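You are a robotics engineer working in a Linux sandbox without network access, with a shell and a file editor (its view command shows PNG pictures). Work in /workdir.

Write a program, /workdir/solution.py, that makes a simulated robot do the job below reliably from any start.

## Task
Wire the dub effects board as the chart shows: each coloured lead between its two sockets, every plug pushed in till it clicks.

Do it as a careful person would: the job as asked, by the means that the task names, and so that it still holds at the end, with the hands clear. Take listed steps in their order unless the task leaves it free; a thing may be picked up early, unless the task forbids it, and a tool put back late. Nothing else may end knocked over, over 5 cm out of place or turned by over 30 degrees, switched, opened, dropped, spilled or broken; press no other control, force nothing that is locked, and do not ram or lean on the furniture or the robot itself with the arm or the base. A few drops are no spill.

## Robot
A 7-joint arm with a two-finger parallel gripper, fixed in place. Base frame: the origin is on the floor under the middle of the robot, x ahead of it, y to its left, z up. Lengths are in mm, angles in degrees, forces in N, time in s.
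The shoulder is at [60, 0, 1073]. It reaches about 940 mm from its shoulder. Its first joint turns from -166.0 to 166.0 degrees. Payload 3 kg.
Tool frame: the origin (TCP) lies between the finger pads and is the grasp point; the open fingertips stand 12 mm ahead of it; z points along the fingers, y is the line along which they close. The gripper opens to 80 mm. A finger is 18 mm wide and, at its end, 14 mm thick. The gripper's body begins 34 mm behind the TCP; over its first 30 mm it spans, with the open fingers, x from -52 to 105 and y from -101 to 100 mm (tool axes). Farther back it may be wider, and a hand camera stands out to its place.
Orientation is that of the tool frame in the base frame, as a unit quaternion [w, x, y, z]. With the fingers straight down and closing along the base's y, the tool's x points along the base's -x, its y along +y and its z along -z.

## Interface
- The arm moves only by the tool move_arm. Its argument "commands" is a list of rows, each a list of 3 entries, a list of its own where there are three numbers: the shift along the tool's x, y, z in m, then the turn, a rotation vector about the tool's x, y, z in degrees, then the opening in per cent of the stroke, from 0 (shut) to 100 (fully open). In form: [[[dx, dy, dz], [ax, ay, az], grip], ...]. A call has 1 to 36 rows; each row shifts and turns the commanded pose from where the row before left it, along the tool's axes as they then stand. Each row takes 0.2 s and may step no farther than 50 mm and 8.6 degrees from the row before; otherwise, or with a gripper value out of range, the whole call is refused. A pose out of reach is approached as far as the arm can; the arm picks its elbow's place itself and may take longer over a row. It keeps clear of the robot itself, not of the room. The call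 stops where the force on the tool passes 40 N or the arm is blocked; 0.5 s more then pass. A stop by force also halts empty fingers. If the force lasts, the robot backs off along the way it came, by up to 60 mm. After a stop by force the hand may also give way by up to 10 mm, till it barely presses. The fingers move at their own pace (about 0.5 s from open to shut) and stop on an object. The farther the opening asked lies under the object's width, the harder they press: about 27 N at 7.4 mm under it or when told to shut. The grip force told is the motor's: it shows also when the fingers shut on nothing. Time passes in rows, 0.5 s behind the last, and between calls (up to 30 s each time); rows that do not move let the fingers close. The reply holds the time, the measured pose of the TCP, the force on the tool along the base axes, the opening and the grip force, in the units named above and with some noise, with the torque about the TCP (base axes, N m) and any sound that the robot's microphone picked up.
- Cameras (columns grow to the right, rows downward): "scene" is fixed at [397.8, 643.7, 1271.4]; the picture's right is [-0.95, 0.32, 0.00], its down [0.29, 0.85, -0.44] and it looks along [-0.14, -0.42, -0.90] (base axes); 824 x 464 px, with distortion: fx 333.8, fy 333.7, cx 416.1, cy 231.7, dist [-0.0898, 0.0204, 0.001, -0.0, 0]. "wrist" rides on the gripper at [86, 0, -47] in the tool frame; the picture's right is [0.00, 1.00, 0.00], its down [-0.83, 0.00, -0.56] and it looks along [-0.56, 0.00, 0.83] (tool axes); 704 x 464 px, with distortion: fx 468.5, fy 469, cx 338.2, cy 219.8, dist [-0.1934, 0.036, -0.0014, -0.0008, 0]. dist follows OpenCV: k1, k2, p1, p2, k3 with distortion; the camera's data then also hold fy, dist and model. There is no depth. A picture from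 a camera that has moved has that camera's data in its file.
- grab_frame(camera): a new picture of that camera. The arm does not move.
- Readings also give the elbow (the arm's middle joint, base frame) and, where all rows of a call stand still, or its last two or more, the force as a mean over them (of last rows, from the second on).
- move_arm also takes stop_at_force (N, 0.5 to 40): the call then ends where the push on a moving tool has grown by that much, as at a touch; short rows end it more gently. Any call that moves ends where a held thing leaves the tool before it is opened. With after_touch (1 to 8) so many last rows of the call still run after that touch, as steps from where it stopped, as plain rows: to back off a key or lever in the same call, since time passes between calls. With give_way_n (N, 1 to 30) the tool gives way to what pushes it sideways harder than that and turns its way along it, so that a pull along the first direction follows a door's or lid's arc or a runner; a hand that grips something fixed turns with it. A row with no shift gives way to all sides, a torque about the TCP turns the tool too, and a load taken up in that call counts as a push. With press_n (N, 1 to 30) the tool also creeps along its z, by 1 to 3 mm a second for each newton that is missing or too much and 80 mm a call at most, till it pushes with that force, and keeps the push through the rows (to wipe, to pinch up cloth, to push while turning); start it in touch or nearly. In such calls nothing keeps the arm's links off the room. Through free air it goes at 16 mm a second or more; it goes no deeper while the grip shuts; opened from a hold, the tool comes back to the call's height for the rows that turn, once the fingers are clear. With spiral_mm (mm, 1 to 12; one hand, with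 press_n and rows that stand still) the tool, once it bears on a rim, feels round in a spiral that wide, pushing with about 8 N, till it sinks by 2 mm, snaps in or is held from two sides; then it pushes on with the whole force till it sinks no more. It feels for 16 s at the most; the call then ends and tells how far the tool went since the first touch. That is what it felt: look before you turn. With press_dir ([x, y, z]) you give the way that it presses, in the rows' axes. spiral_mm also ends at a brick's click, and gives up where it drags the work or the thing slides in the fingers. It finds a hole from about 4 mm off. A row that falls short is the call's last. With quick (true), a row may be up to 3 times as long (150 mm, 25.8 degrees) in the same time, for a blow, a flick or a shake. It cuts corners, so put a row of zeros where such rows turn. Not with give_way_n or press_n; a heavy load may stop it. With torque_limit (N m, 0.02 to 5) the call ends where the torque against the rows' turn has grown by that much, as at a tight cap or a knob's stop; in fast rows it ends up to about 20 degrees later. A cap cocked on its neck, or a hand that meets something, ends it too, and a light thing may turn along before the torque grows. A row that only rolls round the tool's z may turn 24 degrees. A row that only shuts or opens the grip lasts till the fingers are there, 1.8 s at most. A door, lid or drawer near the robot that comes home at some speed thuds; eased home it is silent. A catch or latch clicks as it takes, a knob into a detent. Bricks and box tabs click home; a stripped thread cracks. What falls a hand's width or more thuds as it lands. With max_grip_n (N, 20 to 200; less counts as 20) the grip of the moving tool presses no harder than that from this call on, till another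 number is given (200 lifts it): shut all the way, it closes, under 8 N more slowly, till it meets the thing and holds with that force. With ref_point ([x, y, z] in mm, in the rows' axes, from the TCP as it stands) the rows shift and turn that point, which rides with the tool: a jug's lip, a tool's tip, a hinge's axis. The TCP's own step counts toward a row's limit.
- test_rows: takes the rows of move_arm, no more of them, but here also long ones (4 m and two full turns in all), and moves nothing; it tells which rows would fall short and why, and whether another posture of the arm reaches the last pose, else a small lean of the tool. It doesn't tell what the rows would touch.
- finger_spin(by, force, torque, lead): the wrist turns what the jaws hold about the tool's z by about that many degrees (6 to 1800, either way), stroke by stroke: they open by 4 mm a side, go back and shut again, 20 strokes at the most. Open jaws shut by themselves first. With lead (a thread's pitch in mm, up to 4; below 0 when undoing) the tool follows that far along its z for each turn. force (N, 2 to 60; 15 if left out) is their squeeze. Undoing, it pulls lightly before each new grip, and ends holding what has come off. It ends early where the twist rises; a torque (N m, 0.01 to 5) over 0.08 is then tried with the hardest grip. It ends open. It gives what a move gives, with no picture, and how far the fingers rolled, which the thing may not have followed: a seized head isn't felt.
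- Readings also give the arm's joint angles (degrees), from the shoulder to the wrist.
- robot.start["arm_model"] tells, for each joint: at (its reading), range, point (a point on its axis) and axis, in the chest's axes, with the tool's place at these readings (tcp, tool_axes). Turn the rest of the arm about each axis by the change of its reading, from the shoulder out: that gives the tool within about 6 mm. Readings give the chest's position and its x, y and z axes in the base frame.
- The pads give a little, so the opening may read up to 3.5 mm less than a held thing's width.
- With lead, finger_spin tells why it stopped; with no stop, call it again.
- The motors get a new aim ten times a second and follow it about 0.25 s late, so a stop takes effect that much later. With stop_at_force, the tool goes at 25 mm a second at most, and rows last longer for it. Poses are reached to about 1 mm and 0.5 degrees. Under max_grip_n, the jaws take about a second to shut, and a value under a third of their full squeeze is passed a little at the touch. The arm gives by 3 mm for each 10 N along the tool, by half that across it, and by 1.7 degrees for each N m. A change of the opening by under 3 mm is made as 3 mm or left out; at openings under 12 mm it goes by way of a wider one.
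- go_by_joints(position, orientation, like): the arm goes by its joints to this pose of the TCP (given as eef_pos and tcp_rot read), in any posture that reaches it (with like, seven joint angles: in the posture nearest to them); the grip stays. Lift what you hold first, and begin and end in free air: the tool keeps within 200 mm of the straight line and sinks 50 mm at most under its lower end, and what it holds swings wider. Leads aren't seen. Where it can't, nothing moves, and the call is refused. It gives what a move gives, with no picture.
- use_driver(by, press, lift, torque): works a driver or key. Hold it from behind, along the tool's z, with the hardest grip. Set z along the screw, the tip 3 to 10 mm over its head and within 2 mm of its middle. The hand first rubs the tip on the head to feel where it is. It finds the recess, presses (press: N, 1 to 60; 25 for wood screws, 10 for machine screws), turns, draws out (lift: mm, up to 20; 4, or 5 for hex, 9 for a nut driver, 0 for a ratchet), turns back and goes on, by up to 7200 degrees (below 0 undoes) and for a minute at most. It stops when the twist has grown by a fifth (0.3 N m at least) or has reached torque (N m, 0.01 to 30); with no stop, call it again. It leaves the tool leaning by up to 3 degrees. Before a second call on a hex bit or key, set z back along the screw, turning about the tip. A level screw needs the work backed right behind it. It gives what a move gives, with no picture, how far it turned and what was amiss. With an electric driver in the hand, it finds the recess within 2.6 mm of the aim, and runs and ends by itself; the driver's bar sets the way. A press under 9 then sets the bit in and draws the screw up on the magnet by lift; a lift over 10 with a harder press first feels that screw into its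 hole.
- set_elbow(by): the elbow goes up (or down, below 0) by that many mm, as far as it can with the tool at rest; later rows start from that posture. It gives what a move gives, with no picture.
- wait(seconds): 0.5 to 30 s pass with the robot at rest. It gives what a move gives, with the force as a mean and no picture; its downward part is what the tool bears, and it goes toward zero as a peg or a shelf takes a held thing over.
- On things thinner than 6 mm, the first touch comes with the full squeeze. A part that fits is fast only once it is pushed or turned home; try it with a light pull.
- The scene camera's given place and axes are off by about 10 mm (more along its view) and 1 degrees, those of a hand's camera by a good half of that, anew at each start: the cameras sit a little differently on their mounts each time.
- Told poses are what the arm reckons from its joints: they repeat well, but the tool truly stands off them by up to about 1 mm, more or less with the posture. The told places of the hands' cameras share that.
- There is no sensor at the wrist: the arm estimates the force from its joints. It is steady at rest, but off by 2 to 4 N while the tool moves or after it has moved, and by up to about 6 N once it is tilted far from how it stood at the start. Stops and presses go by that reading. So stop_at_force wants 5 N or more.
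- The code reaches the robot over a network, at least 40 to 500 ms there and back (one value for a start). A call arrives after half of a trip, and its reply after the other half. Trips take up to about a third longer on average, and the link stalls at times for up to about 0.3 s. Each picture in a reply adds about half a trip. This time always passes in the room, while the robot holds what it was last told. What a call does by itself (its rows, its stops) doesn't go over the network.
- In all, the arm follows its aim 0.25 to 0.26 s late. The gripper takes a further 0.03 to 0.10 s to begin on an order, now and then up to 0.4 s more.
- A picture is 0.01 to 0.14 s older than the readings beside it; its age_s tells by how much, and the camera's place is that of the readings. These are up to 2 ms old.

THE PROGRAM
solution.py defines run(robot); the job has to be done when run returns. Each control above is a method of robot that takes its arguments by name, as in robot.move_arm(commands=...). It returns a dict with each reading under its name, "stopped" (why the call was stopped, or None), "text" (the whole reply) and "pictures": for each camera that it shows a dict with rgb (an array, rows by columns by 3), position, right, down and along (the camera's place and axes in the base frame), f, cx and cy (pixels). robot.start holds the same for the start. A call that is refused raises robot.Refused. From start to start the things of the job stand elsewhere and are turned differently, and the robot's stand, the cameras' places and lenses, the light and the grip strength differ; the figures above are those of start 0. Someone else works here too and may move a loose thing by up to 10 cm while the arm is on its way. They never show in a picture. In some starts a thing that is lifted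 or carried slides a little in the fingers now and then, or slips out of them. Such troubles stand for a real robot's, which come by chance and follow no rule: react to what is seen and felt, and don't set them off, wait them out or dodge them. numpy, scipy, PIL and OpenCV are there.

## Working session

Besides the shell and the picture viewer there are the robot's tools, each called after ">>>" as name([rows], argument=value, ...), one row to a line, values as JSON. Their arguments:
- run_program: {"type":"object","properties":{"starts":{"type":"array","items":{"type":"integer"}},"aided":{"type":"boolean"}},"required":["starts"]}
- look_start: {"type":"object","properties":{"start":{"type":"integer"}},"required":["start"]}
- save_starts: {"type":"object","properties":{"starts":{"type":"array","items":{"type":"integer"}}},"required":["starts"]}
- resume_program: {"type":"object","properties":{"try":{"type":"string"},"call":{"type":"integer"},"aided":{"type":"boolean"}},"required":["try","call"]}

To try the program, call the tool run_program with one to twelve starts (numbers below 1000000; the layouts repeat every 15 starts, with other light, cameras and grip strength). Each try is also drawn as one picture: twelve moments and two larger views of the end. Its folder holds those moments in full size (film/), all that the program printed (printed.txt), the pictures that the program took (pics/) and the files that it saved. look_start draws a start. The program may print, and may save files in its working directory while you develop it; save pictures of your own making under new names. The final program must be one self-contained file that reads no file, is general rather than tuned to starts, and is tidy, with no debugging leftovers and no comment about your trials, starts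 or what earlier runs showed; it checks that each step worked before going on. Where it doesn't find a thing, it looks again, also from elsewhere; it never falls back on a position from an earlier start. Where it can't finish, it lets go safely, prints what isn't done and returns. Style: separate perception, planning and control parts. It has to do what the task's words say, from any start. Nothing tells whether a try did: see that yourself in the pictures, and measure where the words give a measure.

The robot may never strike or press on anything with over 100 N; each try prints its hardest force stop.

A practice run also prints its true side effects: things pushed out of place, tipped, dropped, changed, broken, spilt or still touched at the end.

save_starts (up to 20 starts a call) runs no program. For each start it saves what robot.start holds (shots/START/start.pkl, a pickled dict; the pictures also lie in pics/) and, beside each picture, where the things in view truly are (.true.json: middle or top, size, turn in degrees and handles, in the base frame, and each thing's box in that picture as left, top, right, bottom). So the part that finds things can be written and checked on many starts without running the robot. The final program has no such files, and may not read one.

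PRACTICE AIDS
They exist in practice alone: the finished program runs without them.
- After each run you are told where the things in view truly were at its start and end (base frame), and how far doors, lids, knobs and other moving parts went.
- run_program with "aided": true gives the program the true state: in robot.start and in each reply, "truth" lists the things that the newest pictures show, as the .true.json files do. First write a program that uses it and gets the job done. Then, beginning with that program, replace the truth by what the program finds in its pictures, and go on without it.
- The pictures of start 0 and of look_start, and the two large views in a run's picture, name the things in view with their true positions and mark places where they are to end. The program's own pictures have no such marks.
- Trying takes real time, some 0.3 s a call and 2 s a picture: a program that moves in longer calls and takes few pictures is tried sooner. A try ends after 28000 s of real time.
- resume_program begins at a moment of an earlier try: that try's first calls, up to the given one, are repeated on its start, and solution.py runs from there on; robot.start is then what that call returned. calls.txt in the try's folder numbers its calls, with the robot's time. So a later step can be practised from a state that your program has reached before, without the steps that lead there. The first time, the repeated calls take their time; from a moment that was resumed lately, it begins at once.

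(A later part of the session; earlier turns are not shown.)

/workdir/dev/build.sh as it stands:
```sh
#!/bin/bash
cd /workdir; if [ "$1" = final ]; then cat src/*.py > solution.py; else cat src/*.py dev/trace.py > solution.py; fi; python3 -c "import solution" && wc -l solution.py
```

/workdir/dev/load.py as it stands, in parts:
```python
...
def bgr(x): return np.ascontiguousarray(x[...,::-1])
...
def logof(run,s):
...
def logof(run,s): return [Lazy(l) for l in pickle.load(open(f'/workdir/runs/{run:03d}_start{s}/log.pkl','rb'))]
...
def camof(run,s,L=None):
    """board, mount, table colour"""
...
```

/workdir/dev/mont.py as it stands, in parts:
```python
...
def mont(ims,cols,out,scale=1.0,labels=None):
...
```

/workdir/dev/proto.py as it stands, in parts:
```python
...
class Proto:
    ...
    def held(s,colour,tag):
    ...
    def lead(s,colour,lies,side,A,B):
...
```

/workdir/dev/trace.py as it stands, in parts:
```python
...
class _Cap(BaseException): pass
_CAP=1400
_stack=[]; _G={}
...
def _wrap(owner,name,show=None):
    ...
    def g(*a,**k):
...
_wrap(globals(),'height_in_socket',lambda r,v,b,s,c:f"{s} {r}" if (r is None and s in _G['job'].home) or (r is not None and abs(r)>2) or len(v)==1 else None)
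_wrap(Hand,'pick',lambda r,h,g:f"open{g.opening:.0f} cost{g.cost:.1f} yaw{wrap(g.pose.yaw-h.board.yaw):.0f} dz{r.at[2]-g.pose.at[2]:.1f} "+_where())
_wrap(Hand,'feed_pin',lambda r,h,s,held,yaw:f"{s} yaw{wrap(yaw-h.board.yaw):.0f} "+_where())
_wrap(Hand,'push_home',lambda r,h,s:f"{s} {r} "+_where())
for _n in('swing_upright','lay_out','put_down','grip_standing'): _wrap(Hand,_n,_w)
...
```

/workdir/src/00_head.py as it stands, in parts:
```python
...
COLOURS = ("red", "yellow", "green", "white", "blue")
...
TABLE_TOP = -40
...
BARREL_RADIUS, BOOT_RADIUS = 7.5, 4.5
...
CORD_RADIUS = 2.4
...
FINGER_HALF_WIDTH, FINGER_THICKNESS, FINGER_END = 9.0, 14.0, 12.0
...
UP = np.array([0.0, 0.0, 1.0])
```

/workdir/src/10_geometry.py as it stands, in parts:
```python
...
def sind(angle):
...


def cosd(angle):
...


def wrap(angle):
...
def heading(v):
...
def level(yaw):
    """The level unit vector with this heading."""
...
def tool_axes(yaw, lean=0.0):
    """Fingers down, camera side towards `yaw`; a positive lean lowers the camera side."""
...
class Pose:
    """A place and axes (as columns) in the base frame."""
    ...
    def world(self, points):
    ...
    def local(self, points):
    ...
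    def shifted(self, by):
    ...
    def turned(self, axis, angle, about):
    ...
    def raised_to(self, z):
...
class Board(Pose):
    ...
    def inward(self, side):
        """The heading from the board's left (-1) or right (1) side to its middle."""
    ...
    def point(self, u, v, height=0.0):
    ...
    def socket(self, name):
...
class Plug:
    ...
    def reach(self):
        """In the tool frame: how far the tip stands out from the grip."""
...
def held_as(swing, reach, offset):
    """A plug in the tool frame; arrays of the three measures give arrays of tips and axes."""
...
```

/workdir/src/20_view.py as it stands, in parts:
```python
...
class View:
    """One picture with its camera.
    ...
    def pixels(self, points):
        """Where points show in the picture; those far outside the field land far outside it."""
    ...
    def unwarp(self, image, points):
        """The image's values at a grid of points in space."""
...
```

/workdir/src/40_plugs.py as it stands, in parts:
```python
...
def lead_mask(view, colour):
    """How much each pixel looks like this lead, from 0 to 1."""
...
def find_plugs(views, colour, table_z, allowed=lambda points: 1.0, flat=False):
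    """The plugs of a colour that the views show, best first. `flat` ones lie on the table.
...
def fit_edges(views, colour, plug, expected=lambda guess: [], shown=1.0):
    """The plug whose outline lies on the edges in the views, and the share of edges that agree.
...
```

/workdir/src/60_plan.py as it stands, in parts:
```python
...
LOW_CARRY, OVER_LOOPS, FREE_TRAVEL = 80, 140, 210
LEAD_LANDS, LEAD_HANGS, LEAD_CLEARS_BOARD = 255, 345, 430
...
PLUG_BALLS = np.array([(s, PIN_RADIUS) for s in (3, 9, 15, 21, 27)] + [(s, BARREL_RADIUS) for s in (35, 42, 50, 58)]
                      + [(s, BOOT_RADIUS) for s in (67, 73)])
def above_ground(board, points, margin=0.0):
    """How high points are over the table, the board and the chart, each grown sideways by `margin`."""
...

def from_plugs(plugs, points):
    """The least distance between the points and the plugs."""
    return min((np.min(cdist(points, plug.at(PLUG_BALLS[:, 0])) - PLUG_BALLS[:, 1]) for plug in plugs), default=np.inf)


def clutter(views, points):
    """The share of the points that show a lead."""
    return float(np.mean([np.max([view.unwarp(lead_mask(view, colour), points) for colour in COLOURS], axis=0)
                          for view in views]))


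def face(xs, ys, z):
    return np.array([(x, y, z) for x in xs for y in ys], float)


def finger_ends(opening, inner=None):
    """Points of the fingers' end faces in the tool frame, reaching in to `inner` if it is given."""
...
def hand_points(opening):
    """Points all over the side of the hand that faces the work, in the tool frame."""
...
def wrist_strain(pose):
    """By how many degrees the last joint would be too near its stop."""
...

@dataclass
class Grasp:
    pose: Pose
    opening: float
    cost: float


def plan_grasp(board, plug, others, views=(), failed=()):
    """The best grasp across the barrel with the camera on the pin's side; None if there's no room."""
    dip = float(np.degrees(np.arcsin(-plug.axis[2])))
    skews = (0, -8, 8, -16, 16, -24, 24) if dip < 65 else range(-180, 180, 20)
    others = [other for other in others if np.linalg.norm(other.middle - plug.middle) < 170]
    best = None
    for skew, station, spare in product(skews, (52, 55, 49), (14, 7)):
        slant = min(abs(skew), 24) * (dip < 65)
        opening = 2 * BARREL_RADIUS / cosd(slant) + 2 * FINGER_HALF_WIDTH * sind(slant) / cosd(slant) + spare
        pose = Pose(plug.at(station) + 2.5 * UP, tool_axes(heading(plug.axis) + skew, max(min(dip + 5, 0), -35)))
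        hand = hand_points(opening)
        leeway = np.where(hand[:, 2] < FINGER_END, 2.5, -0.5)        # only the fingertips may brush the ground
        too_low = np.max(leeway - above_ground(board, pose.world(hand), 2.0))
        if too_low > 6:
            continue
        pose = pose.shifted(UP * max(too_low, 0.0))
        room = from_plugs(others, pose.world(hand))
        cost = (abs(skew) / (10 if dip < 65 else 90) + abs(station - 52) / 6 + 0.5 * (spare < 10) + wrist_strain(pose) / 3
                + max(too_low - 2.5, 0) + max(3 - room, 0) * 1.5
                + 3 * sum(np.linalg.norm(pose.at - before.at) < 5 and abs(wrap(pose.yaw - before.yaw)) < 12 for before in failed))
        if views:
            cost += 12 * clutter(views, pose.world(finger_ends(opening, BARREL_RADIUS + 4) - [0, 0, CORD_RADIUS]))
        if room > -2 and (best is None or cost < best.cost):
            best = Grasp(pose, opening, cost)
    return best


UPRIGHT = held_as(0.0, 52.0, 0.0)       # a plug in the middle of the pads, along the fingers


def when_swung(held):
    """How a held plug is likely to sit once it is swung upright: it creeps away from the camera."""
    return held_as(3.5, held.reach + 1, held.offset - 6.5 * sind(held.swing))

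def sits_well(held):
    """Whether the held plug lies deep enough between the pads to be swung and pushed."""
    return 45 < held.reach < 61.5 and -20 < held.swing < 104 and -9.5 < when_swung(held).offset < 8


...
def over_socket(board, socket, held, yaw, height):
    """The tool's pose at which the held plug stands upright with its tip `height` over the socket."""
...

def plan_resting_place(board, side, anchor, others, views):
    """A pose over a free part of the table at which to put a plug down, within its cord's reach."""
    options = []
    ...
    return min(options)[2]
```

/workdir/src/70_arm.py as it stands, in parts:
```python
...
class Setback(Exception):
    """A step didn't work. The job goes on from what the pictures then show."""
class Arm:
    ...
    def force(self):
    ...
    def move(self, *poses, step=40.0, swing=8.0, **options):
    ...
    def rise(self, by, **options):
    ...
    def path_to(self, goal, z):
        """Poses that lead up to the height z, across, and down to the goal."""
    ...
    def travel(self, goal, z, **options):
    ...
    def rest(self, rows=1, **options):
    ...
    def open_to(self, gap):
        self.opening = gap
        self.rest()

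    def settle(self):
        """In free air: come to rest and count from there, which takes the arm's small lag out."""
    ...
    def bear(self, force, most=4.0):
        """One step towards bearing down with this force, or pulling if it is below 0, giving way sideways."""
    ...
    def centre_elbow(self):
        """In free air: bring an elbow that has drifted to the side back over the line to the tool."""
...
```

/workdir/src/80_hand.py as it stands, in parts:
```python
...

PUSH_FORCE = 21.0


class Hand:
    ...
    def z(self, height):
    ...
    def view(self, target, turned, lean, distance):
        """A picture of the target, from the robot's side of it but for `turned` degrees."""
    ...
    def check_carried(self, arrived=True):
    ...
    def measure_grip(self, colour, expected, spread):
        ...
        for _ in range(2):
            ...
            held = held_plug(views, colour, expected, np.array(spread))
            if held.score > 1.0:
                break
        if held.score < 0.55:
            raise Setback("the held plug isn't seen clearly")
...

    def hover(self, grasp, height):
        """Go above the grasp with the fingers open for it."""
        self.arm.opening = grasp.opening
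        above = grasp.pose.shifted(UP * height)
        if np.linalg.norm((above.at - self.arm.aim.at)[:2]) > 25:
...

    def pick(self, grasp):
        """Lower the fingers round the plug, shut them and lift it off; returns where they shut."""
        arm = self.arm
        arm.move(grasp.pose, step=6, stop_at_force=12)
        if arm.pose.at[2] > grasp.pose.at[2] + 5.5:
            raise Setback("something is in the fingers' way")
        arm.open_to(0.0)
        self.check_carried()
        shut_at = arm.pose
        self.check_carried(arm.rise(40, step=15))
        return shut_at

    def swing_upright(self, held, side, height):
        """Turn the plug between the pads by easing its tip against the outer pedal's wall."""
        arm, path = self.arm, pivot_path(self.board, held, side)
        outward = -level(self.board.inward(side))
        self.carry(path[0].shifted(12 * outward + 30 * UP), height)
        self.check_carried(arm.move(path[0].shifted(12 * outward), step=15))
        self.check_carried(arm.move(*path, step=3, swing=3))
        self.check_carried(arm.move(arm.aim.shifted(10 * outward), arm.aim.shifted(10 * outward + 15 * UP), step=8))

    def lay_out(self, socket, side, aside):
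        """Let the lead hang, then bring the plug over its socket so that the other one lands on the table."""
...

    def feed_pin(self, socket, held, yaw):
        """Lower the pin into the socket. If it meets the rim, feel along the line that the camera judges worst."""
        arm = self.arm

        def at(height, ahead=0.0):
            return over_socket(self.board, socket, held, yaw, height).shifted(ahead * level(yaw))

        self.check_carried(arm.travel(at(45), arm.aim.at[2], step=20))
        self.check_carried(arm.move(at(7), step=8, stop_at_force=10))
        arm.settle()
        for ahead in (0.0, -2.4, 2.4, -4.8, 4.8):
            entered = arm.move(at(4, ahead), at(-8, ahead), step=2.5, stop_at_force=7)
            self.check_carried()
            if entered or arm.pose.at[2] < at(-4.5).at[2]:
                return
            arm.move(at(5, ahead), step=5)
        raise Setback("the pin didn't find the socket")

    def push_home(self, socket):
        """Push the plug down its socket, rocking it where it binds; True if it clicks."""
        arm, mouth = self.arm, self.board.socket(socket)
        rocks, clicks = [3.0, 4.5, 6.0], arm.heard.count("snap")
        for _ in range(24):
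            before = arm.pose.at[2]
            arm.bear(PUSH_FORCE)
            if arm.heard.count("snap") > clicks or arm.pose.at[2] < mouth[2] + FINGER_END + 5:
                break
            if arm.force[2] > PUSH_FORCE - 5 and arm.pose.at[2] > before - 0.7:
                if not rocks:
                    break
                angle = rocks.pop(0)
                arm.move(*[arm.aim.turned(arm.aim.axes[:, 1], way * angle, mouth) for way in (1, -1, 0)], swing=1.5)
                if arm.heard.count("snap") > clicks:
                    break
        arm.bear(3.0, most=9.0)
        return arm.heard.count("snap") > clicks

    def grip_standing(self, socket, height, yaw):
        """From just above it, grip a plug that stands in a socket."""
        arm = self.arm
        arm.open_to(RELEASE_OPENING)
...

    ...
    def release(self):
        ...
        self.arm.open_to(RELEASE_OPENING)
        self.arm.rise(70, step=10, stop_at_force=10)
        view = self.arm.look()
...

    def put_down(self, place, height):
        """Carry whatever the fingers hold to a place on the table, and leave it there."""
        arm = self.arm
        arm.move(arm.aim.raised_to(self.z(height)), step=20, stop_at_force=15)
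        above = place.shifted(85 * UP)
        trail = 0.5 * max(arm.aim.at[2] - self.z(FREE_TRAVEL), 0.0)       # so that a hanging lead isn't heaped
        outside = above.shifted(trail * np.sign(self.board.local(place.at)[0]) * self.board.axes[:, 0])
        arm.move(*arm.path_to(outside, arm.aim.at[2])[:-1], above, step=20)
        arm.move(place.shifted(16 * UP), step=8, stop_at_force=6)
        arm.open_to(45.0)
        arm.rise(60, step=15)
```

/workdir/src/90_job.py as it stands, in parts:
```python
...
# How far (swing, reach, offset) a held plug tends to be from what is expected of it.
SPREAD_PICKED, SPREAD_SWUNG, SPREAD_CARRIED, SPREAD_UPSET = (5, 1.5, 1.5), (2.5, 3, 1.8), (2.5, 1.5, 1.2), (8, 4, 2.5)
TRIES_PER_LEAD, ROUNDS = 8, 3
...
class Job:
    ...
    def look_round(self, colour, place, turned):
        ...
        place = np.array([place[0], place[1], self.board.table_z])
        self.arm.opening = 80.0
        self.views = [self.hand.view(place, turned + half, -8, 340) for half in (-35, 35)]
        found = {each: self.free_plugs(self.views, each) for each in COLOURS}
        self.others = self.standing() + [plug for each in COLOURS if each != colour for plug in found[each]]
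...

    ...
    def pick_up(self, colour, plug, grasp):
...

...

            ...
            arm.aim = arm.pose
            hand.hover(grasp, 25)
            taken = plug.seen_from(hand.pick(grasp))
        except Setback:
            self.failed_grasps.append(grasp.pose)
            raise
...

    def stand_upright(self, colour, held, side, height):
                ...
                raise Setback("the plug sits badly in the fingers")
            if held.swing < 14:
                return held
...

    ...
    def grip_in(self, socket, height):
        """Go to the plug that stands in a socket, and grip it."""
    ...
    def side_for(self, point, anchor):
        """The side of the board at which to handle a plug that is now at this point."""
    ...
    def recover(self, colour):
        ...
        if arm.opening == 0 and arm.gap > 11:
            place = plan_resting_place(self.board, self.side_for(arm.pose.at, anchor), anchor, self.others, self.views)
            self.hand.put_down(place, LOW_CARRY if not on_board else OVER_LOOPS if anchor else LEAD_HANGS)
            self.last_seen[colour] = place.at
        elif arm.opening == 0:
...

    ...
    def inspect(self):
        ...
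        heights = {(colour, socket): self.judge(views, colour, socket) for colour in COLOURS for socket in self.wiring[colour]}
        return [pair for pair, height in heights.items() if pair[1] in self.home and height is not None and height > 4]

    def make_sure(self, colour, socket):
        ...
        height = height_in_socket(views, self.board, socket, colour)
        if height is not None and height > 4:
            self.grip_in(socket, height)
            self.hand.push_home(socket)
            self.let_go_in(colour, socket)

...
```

```bash
cd /workdir && python3 - <<'E'
import re
def sub(path,old,new):
    s=open(path).read(); assert s.count(old)==1,(path,old,s.count(old)); open(path,'w').write(s.replace(old,new))
def between(path,a,b,new):
    s=open(path).read(); i=s.index(a); j=s.index(b,i) if b else len(s); open(path,'w').write(s[:i]+new+s[j:])
P='src/60_plan.py'
between(P,'def from_plugs','def face','''def from_plugs(plugs, points):
    """The least distance between the plugs and the points, with all that is straight above these."""
    if not plugs:
        return np.inf
    balls = np.concatenate([plug.at(PLUG_BALLS[:, 0]) for plug in plugs])
    apart = np.hypot(cdist(points[:, :2], balls[:, :2]), np.maximum(points[:, 2:] - balls[:, 2], 0))
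    return float(np.min(apart - np.tile(PLUG_BALLS[:, 1], len(plugs))))


def clutter(views, points):
    """The share of the points at which every view shows a lead."""
    shown = [np.max([view.unwarp(lead_mask(view, colour), points) for colour in COLOURS], axis=0) for view in views]
    return float(np.mean(np.min(shown, axis=0))) if views else 0.0


''')
between(P,'@dataclass\nclass Grasp','UPRIGHT = ','''@dataclass
class Grasp:
    """The fingers come down at `entry`, slide along the plug to `pose` and shut there."""
    entry: Pose
    pose: Pose
    opening: float
    cost: float = 0.0

    def likeness(self, other):
        """Up to 1 where the fingers of both grasps come down at the same places."""
        mine, theirs = (grasp.entry.world(face([0], np.array([-1, 1]) * (grasp.opening + FINGER_THICKNESS) / 2, 0))
                        for grasp in (self, other))
        return float(np.mean(np.exp(-(cdist(mine, theirs).min(axis=1) / 7) ** 2)))


def plan_grasp(board, plug, others, views=(), failed=()):
    """The best grasp across the barrel with the camera on the pin's side; None if there's no room.

    Where something lies close beside the barrel, the fingers come down elsewhere along the plug
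    and push it aside as they slide into place.
    """
    dip = float(np.degrees(np.arcsin(-plug.axis[2])))
    skews = (0, -8, 8, -16, 16, -24, 24) if dip < 65 else range(-180, 180, 20)
    slides = (0, 12, 24, 36, 48, 60, 72, -12, -24, -36) if abs(dip) < 30 else (0,)
    others = [other for other in others if np.linalg.norm(other.middle - plug.middle) < 200]
    best = None
    for skew, station, spare in product(skews, (52, 55, 49), (13, 7)):
        slant = min(abs(skew), 24) * (dip < 65)
        opening = (2 * BARREL_RADIUS + 2 * FINGER_HALF_WIDTH * sind(slant)) / cosd(slant) + spare
        pose = Pose(plug.at(station), tool_axes(heading(plug.axis) + skew, max(min(dip + 5, 0), -35)))
        hand = hand_points(opening)
        leeway = np.where(hand[:, 2] < FINGER_END, 2.5, 0.2)
        too_low = max(np.max(leeway - above_ground(board, pose.world(hand), 2.0)), 0.5)
        pose = pose.shifted(UP * too_low)
        awkward = (abs(skew) / (10 if dip < 65 else 90) + abs(station - 52) / 6 + 0.5 * (spare < 10)
                   + wrist_strain(pose) / 3 + max(too_low - 5.5, 0))
        if too_low > 8.5 or (best and awkward > best.cost):
            continue
        body_room = from_plugs(others, pose.world(hand[hand[:, 2] < -25]))
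        for slide in slides:
            grasp = Grasp(pose.shifted(slide * level(heading(plug.axis))), pose, opening)
            passed = np.linspace(grasp.entry.world(hand), pose.world(hand), 3)
            room = min(body_room, from_plugs(others, passed[0]))
            if room < -0.5 or np.any(above_ground(board, passed, 2.0) < leeway - 0.1):
                continue
            under = grasp.entry.world(finger_ends(opening, BARREL_RADIUS + 4) - [0, 0, CORD_RADIUS])
            grasp.cost = (awkward + (slide != 0) + abs(slide) / 25 + 1.5 * max(3 - room, 0) + 15 * clutter(views, under)
                          + 4 * sum(grasp.likeness(before) for before in failed))
            if best is None or grasp.cost < best.cost:
                best = grasp
    return best


''')
sub(P,'''    return 45 < held.reach < 61.5 and -20 < held.swing < 104 and -9.5 < when_swung(held).offset < 8
''','''    offset = (held if held.swing < NEARLY_UPRIGHT else when_swung(held)).offset
    return 45 < held.reach < 61.5 and -20 < held.swing < 110 and -9.5 < offset < 8
''')
sub(P,'''UPRIGHT = held_as(0.0, 52.0, 0.0)       # a plug in the middle of the pads, along the fingers
''','''UPRIGHT = held_as(0.0, 52.0, 0.0)       # a plug in the middle of the pads, along the fingers
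NEARLY_UPRIGHT = 14.0                   # the swing up to which a lean of the hand makes up for it
''')
between(P,'def plan_resting_place',None,'''def plan_resting_place(board, now, side, anchor, others, views):
    """A pose near the present one at which to put a plug down on free table, within its cord's reach."""
    hand, options = hand_points(45.0), []
    for u, v, yaw in product(range(240, 420, 25), range(-50, 111, 20), (now.yaw, board.yaw - 90, board.inward(-side))):
        pose = Pose(board.point(side * u, v, TABLE_TOP + FINGER_END), tool_axes(yaw))
        patch = pose.world(face(np.arange(-30, 56, 8), np.arange(-32, 33, 8), FINGER_END - CORD_RADIUS))
        stretch = 0 if anchor is None else max(np.linalg.norm(pose.at - board.socket(anchor)) - 210, 0)
        cost = (np.linalg.norm((pose.at - now.at)[:2]) / 100 + abs(wrap(yaw - now.yaw)) / 90 + stretch / 10
                + max(20 - from_plugs(others, patch), 0) / 5 + max(12 - from_plugs(others, pose.world(hand)), 0) / 3
                + 20 * np.mean(above_ground(board, patch, 8.0) < 0) + 30 * clutter(views, patch) + wrist_strain(pose))
        options.append((cost, len(options), pose))
    return min(options)[2]
''')
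A='src/70_arm.py'
sub(A,'''        self.opening = gap
        self.rest()
''','''        self.opening = gap
        return self.rest()
''')
H='src/80_hand.py'
sub(H,'held.score > 1.0:','held.score > 1.08:')
sub(H,'held.score < 0.55','held.score < 0.6')
between(H,'    def pick(','    def swing_upright','''    def pick(self, grasp):
        """Ease the fingers down and round the plug, shut them and lift it off; returns where they shut."""
        arm = self.arm
        arm.move(grasp.entry.shifted(25 * UP), step=15)
        arm.move(*[grasp.entry.shifted(UP * height) for height in (20, 16, 13, 10, 7, 4.5, 2.8, 1.6, 0.7, 0)], stop_at_force=7)
        short = arm.pose.at[2] - grasp.entry.at[2]
        if short > 3.2:
            raise Setback("something is in the fingers' way")
        clear = UP * (short + 0.4) * (short > 0.8)      # the fingertips mustn't drag on the table
        if clear.any() or np.linalg.norm(grasp.entry.at - grasp.pose.at) > 1:
            arm.move(grasp.entry.shifted(clear), grasp.pose.shifted(clear), step=3, stop_at_force=10)
        if np.linalg.norm((arm.pose.at - grasp.pose.at)[:2]) > 4:
            raise Setback("something is in the fingers' way")
        if not arm.open_to(0.0):
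            arm.rise(1.0)
            arm.rest()
        self.check_carried()
        shut_at = arm.pose
        self.check_carried(arm.rise(40, step=15))
        return shut_at

''')
between(H,'    def feed_pin(','    def grip_standing','''    def feed_pin(self, socket, held, yaw):
        """Lower the pin into the socket. If it meets the rim, lift it and try round about."""
        arm = self.arm

        def at(height, ahead=0.0, aside=0.0):
            return over_socket(self.board, socket, held, yaw, height).shifted(ahead * level(yaw) + aside * level(yaw + 90))

        self.check_carried(arm.travel(at(45), arm.aim.at[2], step=20))
        self.check_carried(arm.move(at(7), step=8, stop_at_force=10))
        arm.settle()
        for miss in LIKELY_MISSES:
            if arm.move(at(4, *miss), at(-8, *miss), step=2.5, stop_at_force=7):
                return
            for _ in range(3):      # on the rim's slope, the pin slips in as the hand gives way
                arm.bear(FEEL_FORCE)
                self.check_carried()
                if arm.pose.at[2] < at(-4.5).at[2]:
                    return
            arm.move(at(5, *miss), step=5)
        raise Setback("the pin didn't find the socket")

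    def push_home(self, socket, rocks=(3.0, 4.5, 6.0)):
        """Push the plug down its socket, rocking it by these angles where it binds; True if it clicks."""
        arm, mouth = self.arm, self.board.socket(socket)
        rocks, clicks = list(rocks), arm.heard.count("snap")
        for _ in range(24):
            before = arm.pose.at[2]
            arm.bear(PUSH_FORCE)
            if arm.heard.count("snap") > clicks or arm.pose.at[2] < mouth[2] + FINGER_END + 5:
                break
            if arm.force[2] > PUSH_FORCE - 5 and arm.pose.at[2] > before - 0.7:
                if not rocks:
                    break
                angle = rocks.pop(0)
                arm.move(*[arm.aim.turned(arm.aim.axes[:, 1], way * angle, mouth) for way in (1, -1, 0)], swing=1.5)
                if arm.heard.count("snap") > clicks:
                    break
        arm.bear(3.0, most=9.0)
        return arm.heard.count("snap") > clicks

''')
sub(H,'PUSH_FORCE = 21.0\n','''FEEL_FORCE, PUSH_FORCE = 9.0, 21.0
# Where a socket may be from where the pin is aimed: towards the camera, and to the side.
LIKELY_MISSES = ((0, 0), (-1.4, 2.3), (-1.4, -2.3), (2.7, 0), (-2.7, 0), (1.4, 2.3), (1.4, -2.3), (-5.2, 0), (5.2, 0))
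''')
sub(H,'self.arm.rise(70, step=10, stop_at_force=10)','self.arm.rise(70, step=4, stop_at_force=6)')
between(H,'    def put_down(',None,'''    def put_down(self, place, height):
        """Carry whatever the fingers hold to a place on the table, `height` up or more, and leave it there."""
        arm = self.arm
        arm.move(arm.aim.raised_to(self.z(height)), step=20, stop_at_force=15)
        above = place.shifted(UP * min(arm.aim.at[2] - place.at[2], 75))
        trail = 0.5 * max(arm.aim.at[2] - self.z(FREE_TRAVEL), 0.0)       # so that a hanging lead isn't heaped
        outside = above.shifted(trail * np.sign(self.board.local(place.at)[0]) * self.board.axes[:, 0])
        arm.move(*arm.path_to(outside, arm.aim.at[2])[:-1], above, step=20)
        arm.move(place.shifted(4 * UP), step=3.5, stop_at_force=6)
        arm.open_to(45.0)
        arm.rise(60, step=15)
''')
J='src/90_job.py'
sub(J,"self.failed_grasps.append(grasp.pose)","self.failed_grasps.append(grasp)")
sub(J,"            hand.hover(grasp, 25)\n","            arm.opening = grasp.opening\n")
sub(J,"if held.swing < 14:","if held.swing < NEARLY_UPRIGHT:")
sub(J,'''        self.arm.opening = 80.0
        self.views = [''','''        self.arm.opening = 80.0
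        self.arm.centre_elbow()
        self.views = [''')
sub(J,'''            place = plan_resting_place(self.board, self.side_for(arm.pose.at, anchor), anchor, self.others, self.views)
            self.hand.put_down(place, LOW_CARRY if not on_board else OVER_LOOPS if anchor else LEAD_HANGS)
''','''            side = self.side_for(arm.pose.at, anchor)
            place = plan_resting_place(self.board, arm.pose, side, anchor, self.others, self.views)
            self.hand.put_down(place, 0 if not on_board else OVER_LOOPS if anchor else LEAD_HANGS)
''')
sub(J,'''height is not None and height > 4]''','''height is not None and height > 3.7]''')
sub(J,'''        if height is not None and height > 4:
            self.grip_in(socket, height)
            self.hand.push_home(socket)
''','''        if height is not None and height > 3.2:
            self.grip_in(socket, height)
            self.hand.push_home(socket, rocks=())
''')
sub(J,"SPREAD_PICKED, SPREAD_SWUNG, SPREAD_CARRIED, SPREAD_UPSET = (5, 1.5, 1.5),","SPREAD_PICKED, SPREAD_SWUNG, SPREAD_CARRIED, SPREAD_UPSET = (5, 2, 1.5),")
sub('dev/trace.py','''f"open{g.opening:.0f} cost''','''f"open{g.opening:.0f} slide{(g.entry.at-g.pose.at)@g.pose.axes[:,0]:.0f} cost''')
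sub('dev/trace.py',"_wrap(Hand,'push_home',lambda r,h,s:","_wrap(Hand,'push_home',lambda r,h,s,**k:")
E
cat > tmp/t35.py <<'E'
exec(open('/workdir/dev/load.py').read())
import time
ims=[];lab=[]
for run,s,c in eval(sys.argv[1]):
    L=logof(run,s); b,m,tc=camof(run,s,L); i=[k for k,l in enumerate(L) if l['call']==c][0]
    V=[View(l['pic'],m,tc) for l in L[i-1:i+2]]; col=L[i]['colour']
    ok=lambda p:(above_ground(b,p)>4.5)&(np.abs(b.local(p)[...,0])>170)
    F={k:[p for p in find_plugs(V[:2],k,b.table_z,ok) if ok(p.middle)][:2] for k in COLOURS}
    for p in F[col]:
        p2=fit_edges(V,col,p)[0]; others=[q for k in F for q in F[k] if q is not p]; failed=[]
        for k in range(2):
            t=time.time(); g=plan_grasp(b,p2,others,V[2:],failed)
            if not g: print('none'); break
            failed.append(g); im=bgr(V[2].rgb).copy()
            for P,colr in((g.entry,(0,0,255)),(g.pose,(255,0,0))):
                for q in V[2].pixels(P.world(finger_ends(g.opening))): cv2.circle(im,tuple(np.int32(q)),1,colr,-1)
            ims.append(im[:,150:550]); lab.append(f"{s}:{c} cost{g.cost:.1f} open{g.opening:.0f} {time.time()-t:.1f}s")
mont(ims,4,'tmp/a.png',0.9,lab)
E
python3 tmp/t35.py "[(14,3,429),(14,2,225),(14,1,165),(14,0,101)]"
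```

```text
(no output)
```

View /workdir/tmp/a.png

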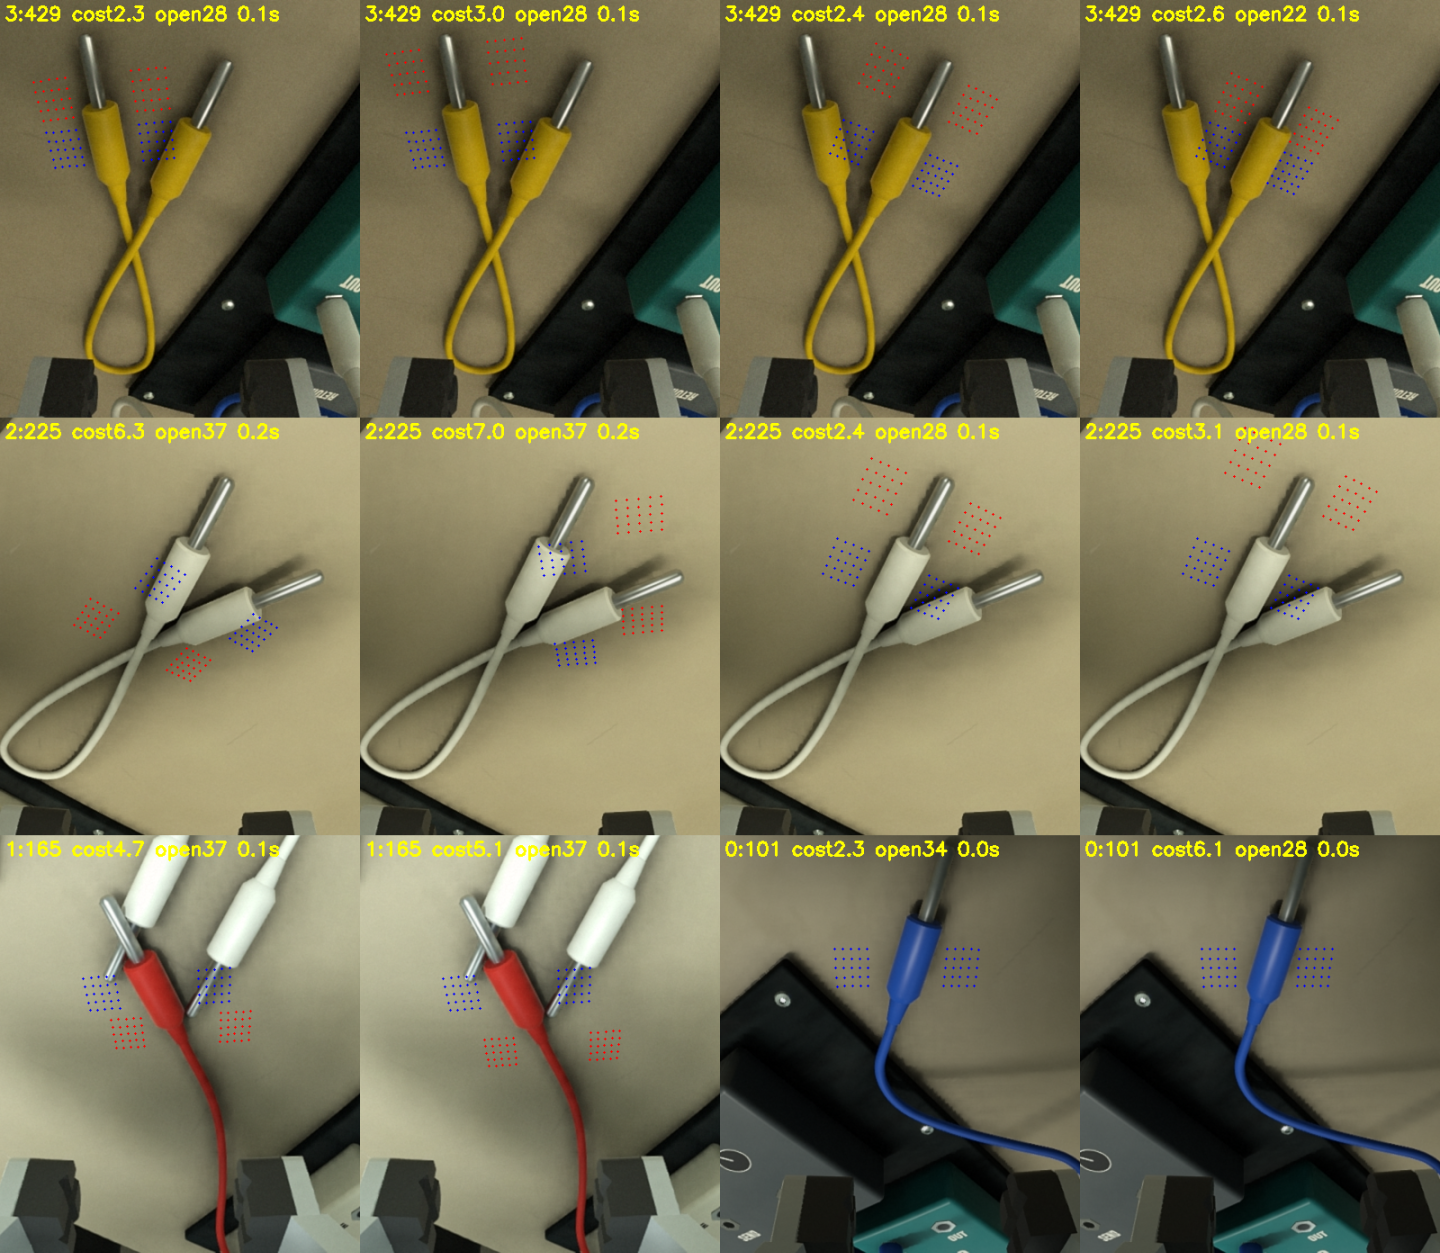

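```bash
cd /workdir && sed -i 's/^_CAP=1400/_CAP=1500/' dev/trace.py && dev/build.sh
```

```text
1759 solution.py
```

>>> run_program(starts=[2,3,4,5,6,7,8,9], aided=true)

```text
start 2: the program ran to its end; ended at 1077 s after 524 calls; force stops 0; side effects: none; picture: runs/015_start2/film.png
truly, at the start (base frame, mm): green patch lead middle [262.0, 743.0, 733.0]; green plug middle [145.0, 736.0, 737.0], turned -77.0 degrees; green plug middle [155.0, 697.0, 737.0], turned -77.0 degrees; white patch lead middle [262.0, 575.0, 736.0]; white plug middle [149.0, 547.0, 737.0], turned -67.0 degrees; white plug middle [162.0, 515.0, 737.0], turned -67.0 degrees; red patch lead middle [316.0, 542.0, 736.0]; red plug middle [238.0, 481.0, 737.0], turned -63.0 degrees; red plug middle [257.0, 443.0, 737.0], turned -61.0 degrees; blue patch lead middle [665.0, 143.0, 733.0]; blue plug middle [551.0, 117.0, 737.0], turned -67.0 degrees; blue plug middle [567.0, 80.0, 737.0], turned -67.0 degrees; yellow patch lead middle [813.0, 191.0, 733.0]; yellow plug middle [721.0, 119.0, 737.0], turned -42.0 degrees; yellow plug middle [751.0, 92.0, 737.0], turned -42.0 degrees
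truly, at the end (base frame, mm): green patch lead middle [434.0, 366.0, 843.0]; green plug middle [486.0, 280.0, 780.0], turned 2.0 degrees; green plug middle [457.0, 423.0, 780.0], turned 31.0 degrees; white patch lead middle [609.0, 245.0, 831.0]; white plug middle [576.0, 304.0, 780.0], turned 88.0 degrees; white plug middle [551.0, 215.0, 779.0], turned 64.0 degrees; red patch lead middle [352.0, 354.0, 810.0]; red plug middle [357.0, 410.0, 779.0], turned 58.0 degrees; red plug middle [393.0, 373.0, 779.0], turned 59.0 degrees; blue patch lead middle [578.0, 288.0, 811.0]; blue plug middle [523.0, 243.0, 779.0], turned -149.0 degrees; blue plug middle [536.0, 344.0, 779.0], turned -91.0 degrees; yellow patch lead middle [375.0, 418.0, 867.0]; yellow plug middle [421.0, 345.0, 779.0], turned 1.0 degrees; yellow plug middle [417.0, 462.0, 780.0], turned 28.0 degrees
red lead: the plug sits badly in the fingers; going on from there
white lead: something is in the fingers' way; going on from there
All five leads are wired.

start 3: the program ran to its end; ended at 918 s after 536 calls; force stops 1, the hardest at 40 N; side effects: none; picture: runs/015_start3/film.png
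truly, at the start (base frame, mm): green patch lead middle [121.0, 745.0, 733.0]; green plug middle [64.0, 643.0, 737.0], turned -19.0 degrees; green plug middle [102.0, 630.0, 737.0], turned -19.0 degrees; white patch lead middle [242.0, 632.0, 733.0]; white plug middle [146.0, 565.0, 737.0], turned -45.0 degrees; white plug middle [174.0, 537.0, 737.0], turned -45.0 degrees; red patch lead middle [375.0, 609.0, 733.0]; red plug middle [276.0, 546.0, 737.0], turned -47.0 degrees; red plug middle [304.0, 516.0, 737.0], turned -47.0 degrees; blue patch lead middle [716.0, 232.0, 733.0]; blue plug middle [619.0, 165.0, 737.0], turned -45.0 degrees; blue plug middle [647.0, 137.0, 737.0], turned -45.0 degrees; yellow patch lead middle [746.0, 49.0, 733.0]; yellow plug middle [629.0, 36.0, 737.0], turned -74.0 degrees; yellow plug middle [640.0, -2.0, 737.0], turned -74.0 degrees
truly, at the end (base frame, mm): green patch lead middle [496.0, 363.0, 854.0]; green plug middle [457.0, 423.0, 779.0], turned 31.0 degrees; green plug middle [486.0, 280.0, 779.0], turned 150.0 degrees; white patch lead middle [613.0, 246.0, 822.0]; white plug middle [576.0, 304.0, 780.0], turned 120.0 degrees; white plug middle [551.0, 215.0, 779.0], turned -148.0 degrees; red patch lead middle [351.0, 438.0, 844.0]; red plug middle [393.0, 373.0, 779.0], turned 2.0 degrees; red plug middle [356.0, 410.0, 779.0], turned 59.0 degrees; blue patch lead middle [576.0, 283.0, 803.0]; blue plug middle [536.0, 344.0, 779.0], turned 90.0 degrees; blue plug middle [523.0, 243.0, 779.0], turned -149.0 degrees; yellow patch lead middle [420.0, 409.0, 879.0]; yellow plug middle [417.0, 462.0, 779.0], turned 59.0 degrees; yellow plug middle [421.0, 345.0, 780.0], turned 150.0 degrees
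All five leads are wired.

start 4: the program ran to its end; ended at 1156 s after 595 calls; force stops 0; side effects: none; picture: runs/015_start4/film.png
truly, at the start (base frame, mm): green patch lead middle [231.0, 803.0, 733.0]; green plug middle [116.0, 781.0, 737.0], turned -69.0 degrees; green plug middle [130.0, 744.0, 737.0], turned -69.0 degrees; white patch lead middle [202.0, 690.0, 733.0]; white plug middle [94.0, 646.0, 737.0], turned -58.0 degrees; white plug middle [115.0, 612.0, 737.0], turned -58.0 degrees; red patch lead middle [310.0, 653.0, 733.0]; red plug middle [208.0, 595.0, 737.0], turned -51.0 degrees; red plug middle [233.0, 564.0, 737.0], turned -52.0 degrees; blue patch lead middle [656.0, 334.0, 733.0]; blue plug middle [566.0, 258.0, 737.0], turned -40.0 degrees; blue plug middle [596.0, 232.0, 737.0], turned -40.0 degrees; yellow patch lead middle [733.0, 254.0, 733.0]; yellow plug middle [642.0, 180.0, 737.0], turned -41.0 degrees; yellow plug middle [672.0, 154.0, 737.0], turned -41.0 degrees
truly, at the end (base frame, mm): green patch lead middle [389.0, 474.0, 808.0]; green plug middle [451.0, 386.0, 779.0], turned 0.0 degrees; green plug middle [421.0, 529.0, 779.0], turned 31.0 degrees; white patch lead middle [579.0, 355.0, 824.0]; white plug middle [540.0, 410.0, 779.0], turned 120.0 degrees; white plug middle [516.0, 321.0, 779.0], turned -149.0 degrees; red patch lead middle [294.0, 472.0, 849.0]; red plug middle [321.0, 516.0, 779.0], turned 32.0 degrees; red plug middle [357.0, 480.0, 779.0], turned 90.0 degrees; blue patch lead middle [542.0, 384.0, 807.0]; blue plug middle [500.0, 450.0, 779.0], turned 150.0 degrees; blue plug middle [488.0, 349.0, 780.0], turned -120.0 degrees; yellow patch lead middle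 [360.0, 501.0, 819.0]; yellow plug middle [386.0, 451.0, 779.0], turned 1.0 degrees; yellow plug middle [382.0, 568.0, 780.0], turned 30.0 degrees
red lead: the plug sits badly in the fingers; going on from there
red lead: something is in the fingers' way; going on from there
red lead: something is in the fingers' way; going on from there
red lead: something is in the fingers' way; going on from there
red lead: something is in the fingers' way; going on from there
red lead: something is in the fingers' way; going on from there
red lead: something is in the fingers' way; going on from there
All five leads are wired.

start 5: the program ran to its end; ended at 875 s after 514 calls; force stops 0; side effects: none; picture: runs/015_start5/film.png
truly, at the start (base frame, mm): green patch lead middle [250.0, 745.0, 733.0]; green plug middle [134.0, 725.0, 737.0], turned -70.0 degrees; green plug middle [148.0, 688.0, 737.0], turned -70.0 degrees; white patch lead middle [191.0, 599.0, 733.0]; white plug middle [94.0, 533.0, 737.0], turned -46.0 degrees; white plug middle [121.0, 504.0, 737.0], turned -46.0 degrees; red patch lead middle [306.0, 509.0, 733.0]; red plug middle [202.0, 457.0, 737.0], turned -56.0 degrees; red plug middle [225.0, 424.0, 737.0], turned -56.0 degrees; blue patch lead middle [637.0, 169.0, 733.0]; blue plug middle [530.0, 121.0, 737.0], turned -56.0 degrees; blue plug middle [553.0, 88.0, 737.0], turned -56.0 degrees; yellow patch lead middle [717.0, 137.0, 733.0]; yellow plug middle [661.0, 34.0, 737.0], turned -18.0 degrees; yellow plug middle [699.0, 21.0, 737.0], turned -18.0 degrees
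truly, at the end (base frame, mm): green patch lead middle [417.0, 363.0, 827.0]; green plug middle [486.0, 280.0, 779.0], turned 3.0 degrees; green plug middle [457.0, 423.0, 779.0], turned 31.0 degrees; white patch lead middle [607.0, 249.0, 811.0]; white plug middle [551.0, 215.0, 779.0], turned -147.0 degrees; white plug middle [576.0, 304.0, 779.0], turned -90.0 degrees; red patch lead middle [342.0, 430.0, 800.0]; red plug middle [356.0, 410.0, 780.0], turned 62.0 degrees; red plug middle [393.0, 373.0, 779.0], turned 89.0 degrees; blue patch lead middle [527.0, 325.0, 808.0]; blue plug middle [536.0, 344.0, 779.0], turned 89.0 degrees; blue plug middle [523.0, 243.0, 779.0], turned -150.0 degrees; yellow patch lead middle [368.0, 423.0, 853.0]; yellow plug middle [421.0, 345.0, 779.0], turned 0.0 degrees; yellow plug middle [417.0, 463.0, 779.0], turned 28.0 degrees
white lead: the fingers don't hold just a plug's barrel; going on from there
All five leads are wired.

start 6: the program ran to its end; ended at 1062 s after 638 calls; force stops 2, the hardest at 40 N; side effects: none; picture: runs/015_start6/film.png
truly, at the start (base frame, mm): green patch lead middle [178.0, 743.0, 733.0]; green plug middle [84.0, 674.0, 737.0], turned -44.0 degrees; green plug middle [112.0, 646.0, 737.0], turned -44.0 degrees; white patch lead middle [226.0, 537.0, 733.0]; white plug middle [113.0, 515.0, 737.0], turned -65.0 degrees; white plug middle [126.0, 473.0, 737.0], turned -70.0 degrees; red patch lead middle [289.0, 533.0, 736.0]; red plug middle [206.0, 451.0, 737.0], turned -39.0 degrees; red plug middle [231.0, 432.0, 737.0], turned -39.0 degrees; blue patch lead middle [666.0, 252.0, 733.0]; blue plug middle [593.0, 158.0, 737.0], turned -15.0 degrees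; blue plug middle [632.0, 148.0, 737.0], turned -15.0 degrees; yellow patch lead middle [641.0, 78.0, 733.0]; yellow plug middle [597.0, -32.0, 737.0], turned -9.0 degrees; yellow plug middle [636.0, -38.0, 737.0], turned -9.0 degrees
truly, at the end (base frame, mm): green patch lead middle [393.0, 312.0, 837.0]; green plug middle [451.0, 245.0, 781.0], turned 2.0 degrees; green plug middle [421.0, 387.0, 779.0], turned 61.0 degrees; white patch lead middle [588.0, 213.0, 826.0]; white plug middle [516.0, 180.0, 779.0], turned -119.0 degrees; white plug middle [540.0, 269.0, 781.0], turned 0.0 degrees; red patch lead middle [291.0, 379.0, 823.0]; red plug middle [358.0, 338.0, 779.0], turned 1.0 degrees; red plug middle [321.0, 375.0, 779.0], turned 58.0 degrees; blue patch lead middle [534.0, 246.0, 811.0]; blue plug middle [500.0, 308.0, 779.0], turned -180.0 degrees; blue plug middle [488.0, 208.0, 779.0], turned -149.0 degrees; yellow patch lead middle [331.0, 393.0, 837.0]; yellow plug middle [386.0, 310.0, 779.0], turned -30.0 degrees; yellow plug middle [382.0, 427.0, 779.0], turned 60.0 degrees
red lead: something is in the fingers' way; going on from there
red lead: the plug sits badly in the fingers; going on from there
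All five leads are wired.

start 7: the program ran to its end; ended at 1253 s after 744 calls; force stops 1, the hardest at 40 N; side effects: none; picture: runs/015_start7/film.png
truly, at the start (base frame, mm): green patch lead middle [208.0, 739.0, 735.0]; green plug middle [100.0, 694.0, 737.0], turned -57.0 degrees; green plug middle [121.0, 659.0, 738.0], turned -55.0 degrees; white patch lead middle [194.0, 692.0, 733.0]; white plug middle [126.0, 595.0, 737.0], turned -26.0 degrees; white plug middle [163.0, 580.0, 737.0], turned -24.0 degrees; red patch lead middle [315.0, 620.0, 733.0]; red plug middle [233.0, 537.0, 737.0], turned -34.0 degrees; red plug middle [266.0, 514.0, 737.0], turned -34.0 degrees; blue patch lead middle [654.0, 246.0, 733.0]; blue plug middle [546.0, 200.0, 737.0], turned -57.0 degrees; blue plug middle [568.0, 167.0, 737.0], turned -57.0 degrees; yellow patch lead middle [830.0, 191.0, 733.0]; yellow plug middle [720.0, 150.0, 737.0], turned -60.0 degrees; yellow plug middle [740.0, 115.0, 737.0], turned -60.0 degrees
truly, at the end (base frame, mm): green patch lead middle [439.0, 453.0, 831.0]; green plug middle [457.0, 493.0, 780.0], turned -87.0 degrees; white patch lead middle [610.0, 322.0, 818.0]; red patch lead middle [396.0, 501.0, 809.0]; red plug middle [356.0, 480.0, 779.0], turned 29.0 degrees; red plug middle [393.0, 444.0, 779.0], turned 178.0 degrees; yellow patch lead middle [439.0, 484.0, 861.0]; yellow plug middle [417.0, 533.0, 779.0], turned 30.0 degrees; yellow plug middle [421.0, 416.0, 780.0], turned 151.0 degrees; patch chart middle [747.0, 558.0, 863.0], turned -46.0 degrees
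green lead: the plug didn't go in; going on from there
All five leads are wired.

start 8: the program ran to its end; ended at 1126 s after 570 calls; force stops 0; side effects: none; picture: runs/015_start8/film.png
truly, at the start (base frame, mm): green patch lead middle [304.0, 772.0, 733.0]; green plug middle [203.0, 714.0, 737.0], turned -50.0 degrees; green plug middle [228.0, 683.0, 737.0], turned -50.0 degrees; white patch lead middle [354.0, 668.0, 734.0]; white plug middle [253.0, 610.0, 737.0], turned -49.0 degrees; white plug middle [278.0, 576.0, 738.0], turned -50.0 degrees; red patch lead middle [345.0, 618.0, 735.0]; red plug middle [297.0, 510.0, 737.0], turned -14.0 degrees; red plug middle [338.0, 501.0, 737.0], turned -12.0 degrees; blue patch lead middle [739.0, 279.0, 738.0]; blue plug middle [679.0, 180.0, 737.0], turned -22.0 degrees; blue plug middle [716.0, 165.0, 737.0], turned -22.0 degrees; yellow patch lead middle [761.0, 138.0, 733.0]; yellow plug middle [711.0, 32.0, 737.0], turned -15.0 degrees; yellow plug middle [750.0, 21.0, 737.0], turned -15.0 degrees
truly, at the end (base frame, mm): green patch lead middle [569.0, 361.0, 850.0]; green plug middle [527.0, 423.0, 779.0], turned 61.0 degrees; green plug middle [557.0, 280.0, 780.0], turned 179.0 degrees; white patch lead middle [682.0, 240.0, 813.0]; white plug middle [622.0, 215.0, 780.0], turned 62.0 degrees; white plug middle [646.0, 304.0, 779.0], turned -90.0 degrees; red patch lead middle [409.0, 362.0, 824.0]; red plug middle [427.0, 410.0, 780.0], turned 32.0 degrees; red plug middle [464.0, 373.0, 779.0], turned 90.0 degrees; blue patch lead middle [648.0, 277.0, 809.0]; blue plug middle [606.0, 344.0, 779.0], turned 179.0 degrees; blue plug middle [594.0, 243.0, 780.0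], turned -118.0 degrees; yellow patch lead middle [498.0, 409.0, 877.0]; yellow plug middle [488.0, 462.0, 779.0], turned 30.0 degrees; yellow plug middle [492.0, 345.0, 779.0], turned 150.0 degrees
blue lead: something is in the fingers' way; going on from there
white lead: something is in the fingers' way; going on from there
All five leads are wired.

start 9: the program ran to its end; ended at 1500 s after 687 calls; force stops 4, the hardest at 40 N; side effects: none; picture: runs/015_start9/film.png
truly, at the start (base frame, mm): green patch lead middle [115.0, 764.0, 733.0]; green plug middle [18.0, 698.0, 737.0], turned -46.0 degrees; green plug middle [46.0, 670.0, 737.0], turned -46.0 degrees; white patch lead middle [121.0, 682.0, 733.0]; white plug middle [44.0, 593.0, 737.0], turned -31.0 degrees; white plug middle [78.0, 572.0, 737.0], turned -31.0 degrees; red patch lead middle [201.0, 540.0, 733.0]; red plug middle [102.0, 479.0, 737.0], turned -51.0 degrees; red plug middle [127.0, 448.0, 737.0], turned -51.0 degrees; blue patch lead middle [517.0, 233.0, 733.0]; blue plug middle [423.0, 164.0, 737.0], turned -44.0 degrees; blue plug middle [452.0, 136.0, 737.0], turned -44.0 degrees; yellow patch lead middle [662.0, 215.0, 733.0]; yellow plug middle [588.0, 125.0, 737.0], turned -30.0 degrees; yellow plug middle [623.0, 105.0, 737.0], turned -30.0 degrees
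truly, at the end (base frame, mm): green patch lead middle [403.0, 389.0, 843.0]; green plug middle [351.0, 458.0, 779.0], turned 62.0 degrees; green plug middle [380.0, 315.0, 779.0], turned 180.0 degrees; white patch lead middle [114.0, 685.0, 733.0]; white plug middle [43.0, 595.0, 738.0], turned -29.0 degrees; white plug middle [57.0, 585.0, 738.0], turned -39.0 degrees; red patch lead middle [275.0, 456.0, 801.0]; red plug middle [287.0, 409.0, 779.0], turned -150.0 degrees; red plug middle [250.0, 446.0, 779.0], turned 60.0 degrees; blue patch lead middle [475.0, 306.0, 839.0]; blue plug middle [430.0, 379.0, 779.0], turned 158.0 degrees; blue plug middle [417.0, 279.0, 779.0], turned -120.0 degrees; yellow patch lead middle [264.0, 454.0, 858.0]; yellow plug middle [315.0, 381.0, 779.0], turned 1.0 degrees; yellow plug middle [311.0, 498.0, 779.0], turned 29.0 degrees
red lead: something is in the fingers' way; going on from there
red lead: the plug sits badly in the fingers; going on from there
white lead: the plug isn't where it was seen; going on from there
white lead: the plug isn't where it was seen; going on from there
white lead: the plug isn't where it was seen; going on from there
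white lead: the plug isn't where it was seen; going on from there
white lead: the fingers don't hold just a plug's barrel; going on from there
white lead: the plug isn't where it was seen; going on from there
white lead: the fingers don't hold just a plug's barrel; going on from there
white lead: something is in the fingers' way; going on from there
yellow lead: the plug sits badly in the fingers; going on from there
white lead: something is in the fingers' way; going on from there
white lead: something is in the fingers' way; going on from there
white lead: something is in the fingers' way; going on from there
white lead: something is in the fingers' way; going on from there
CAPPED
```

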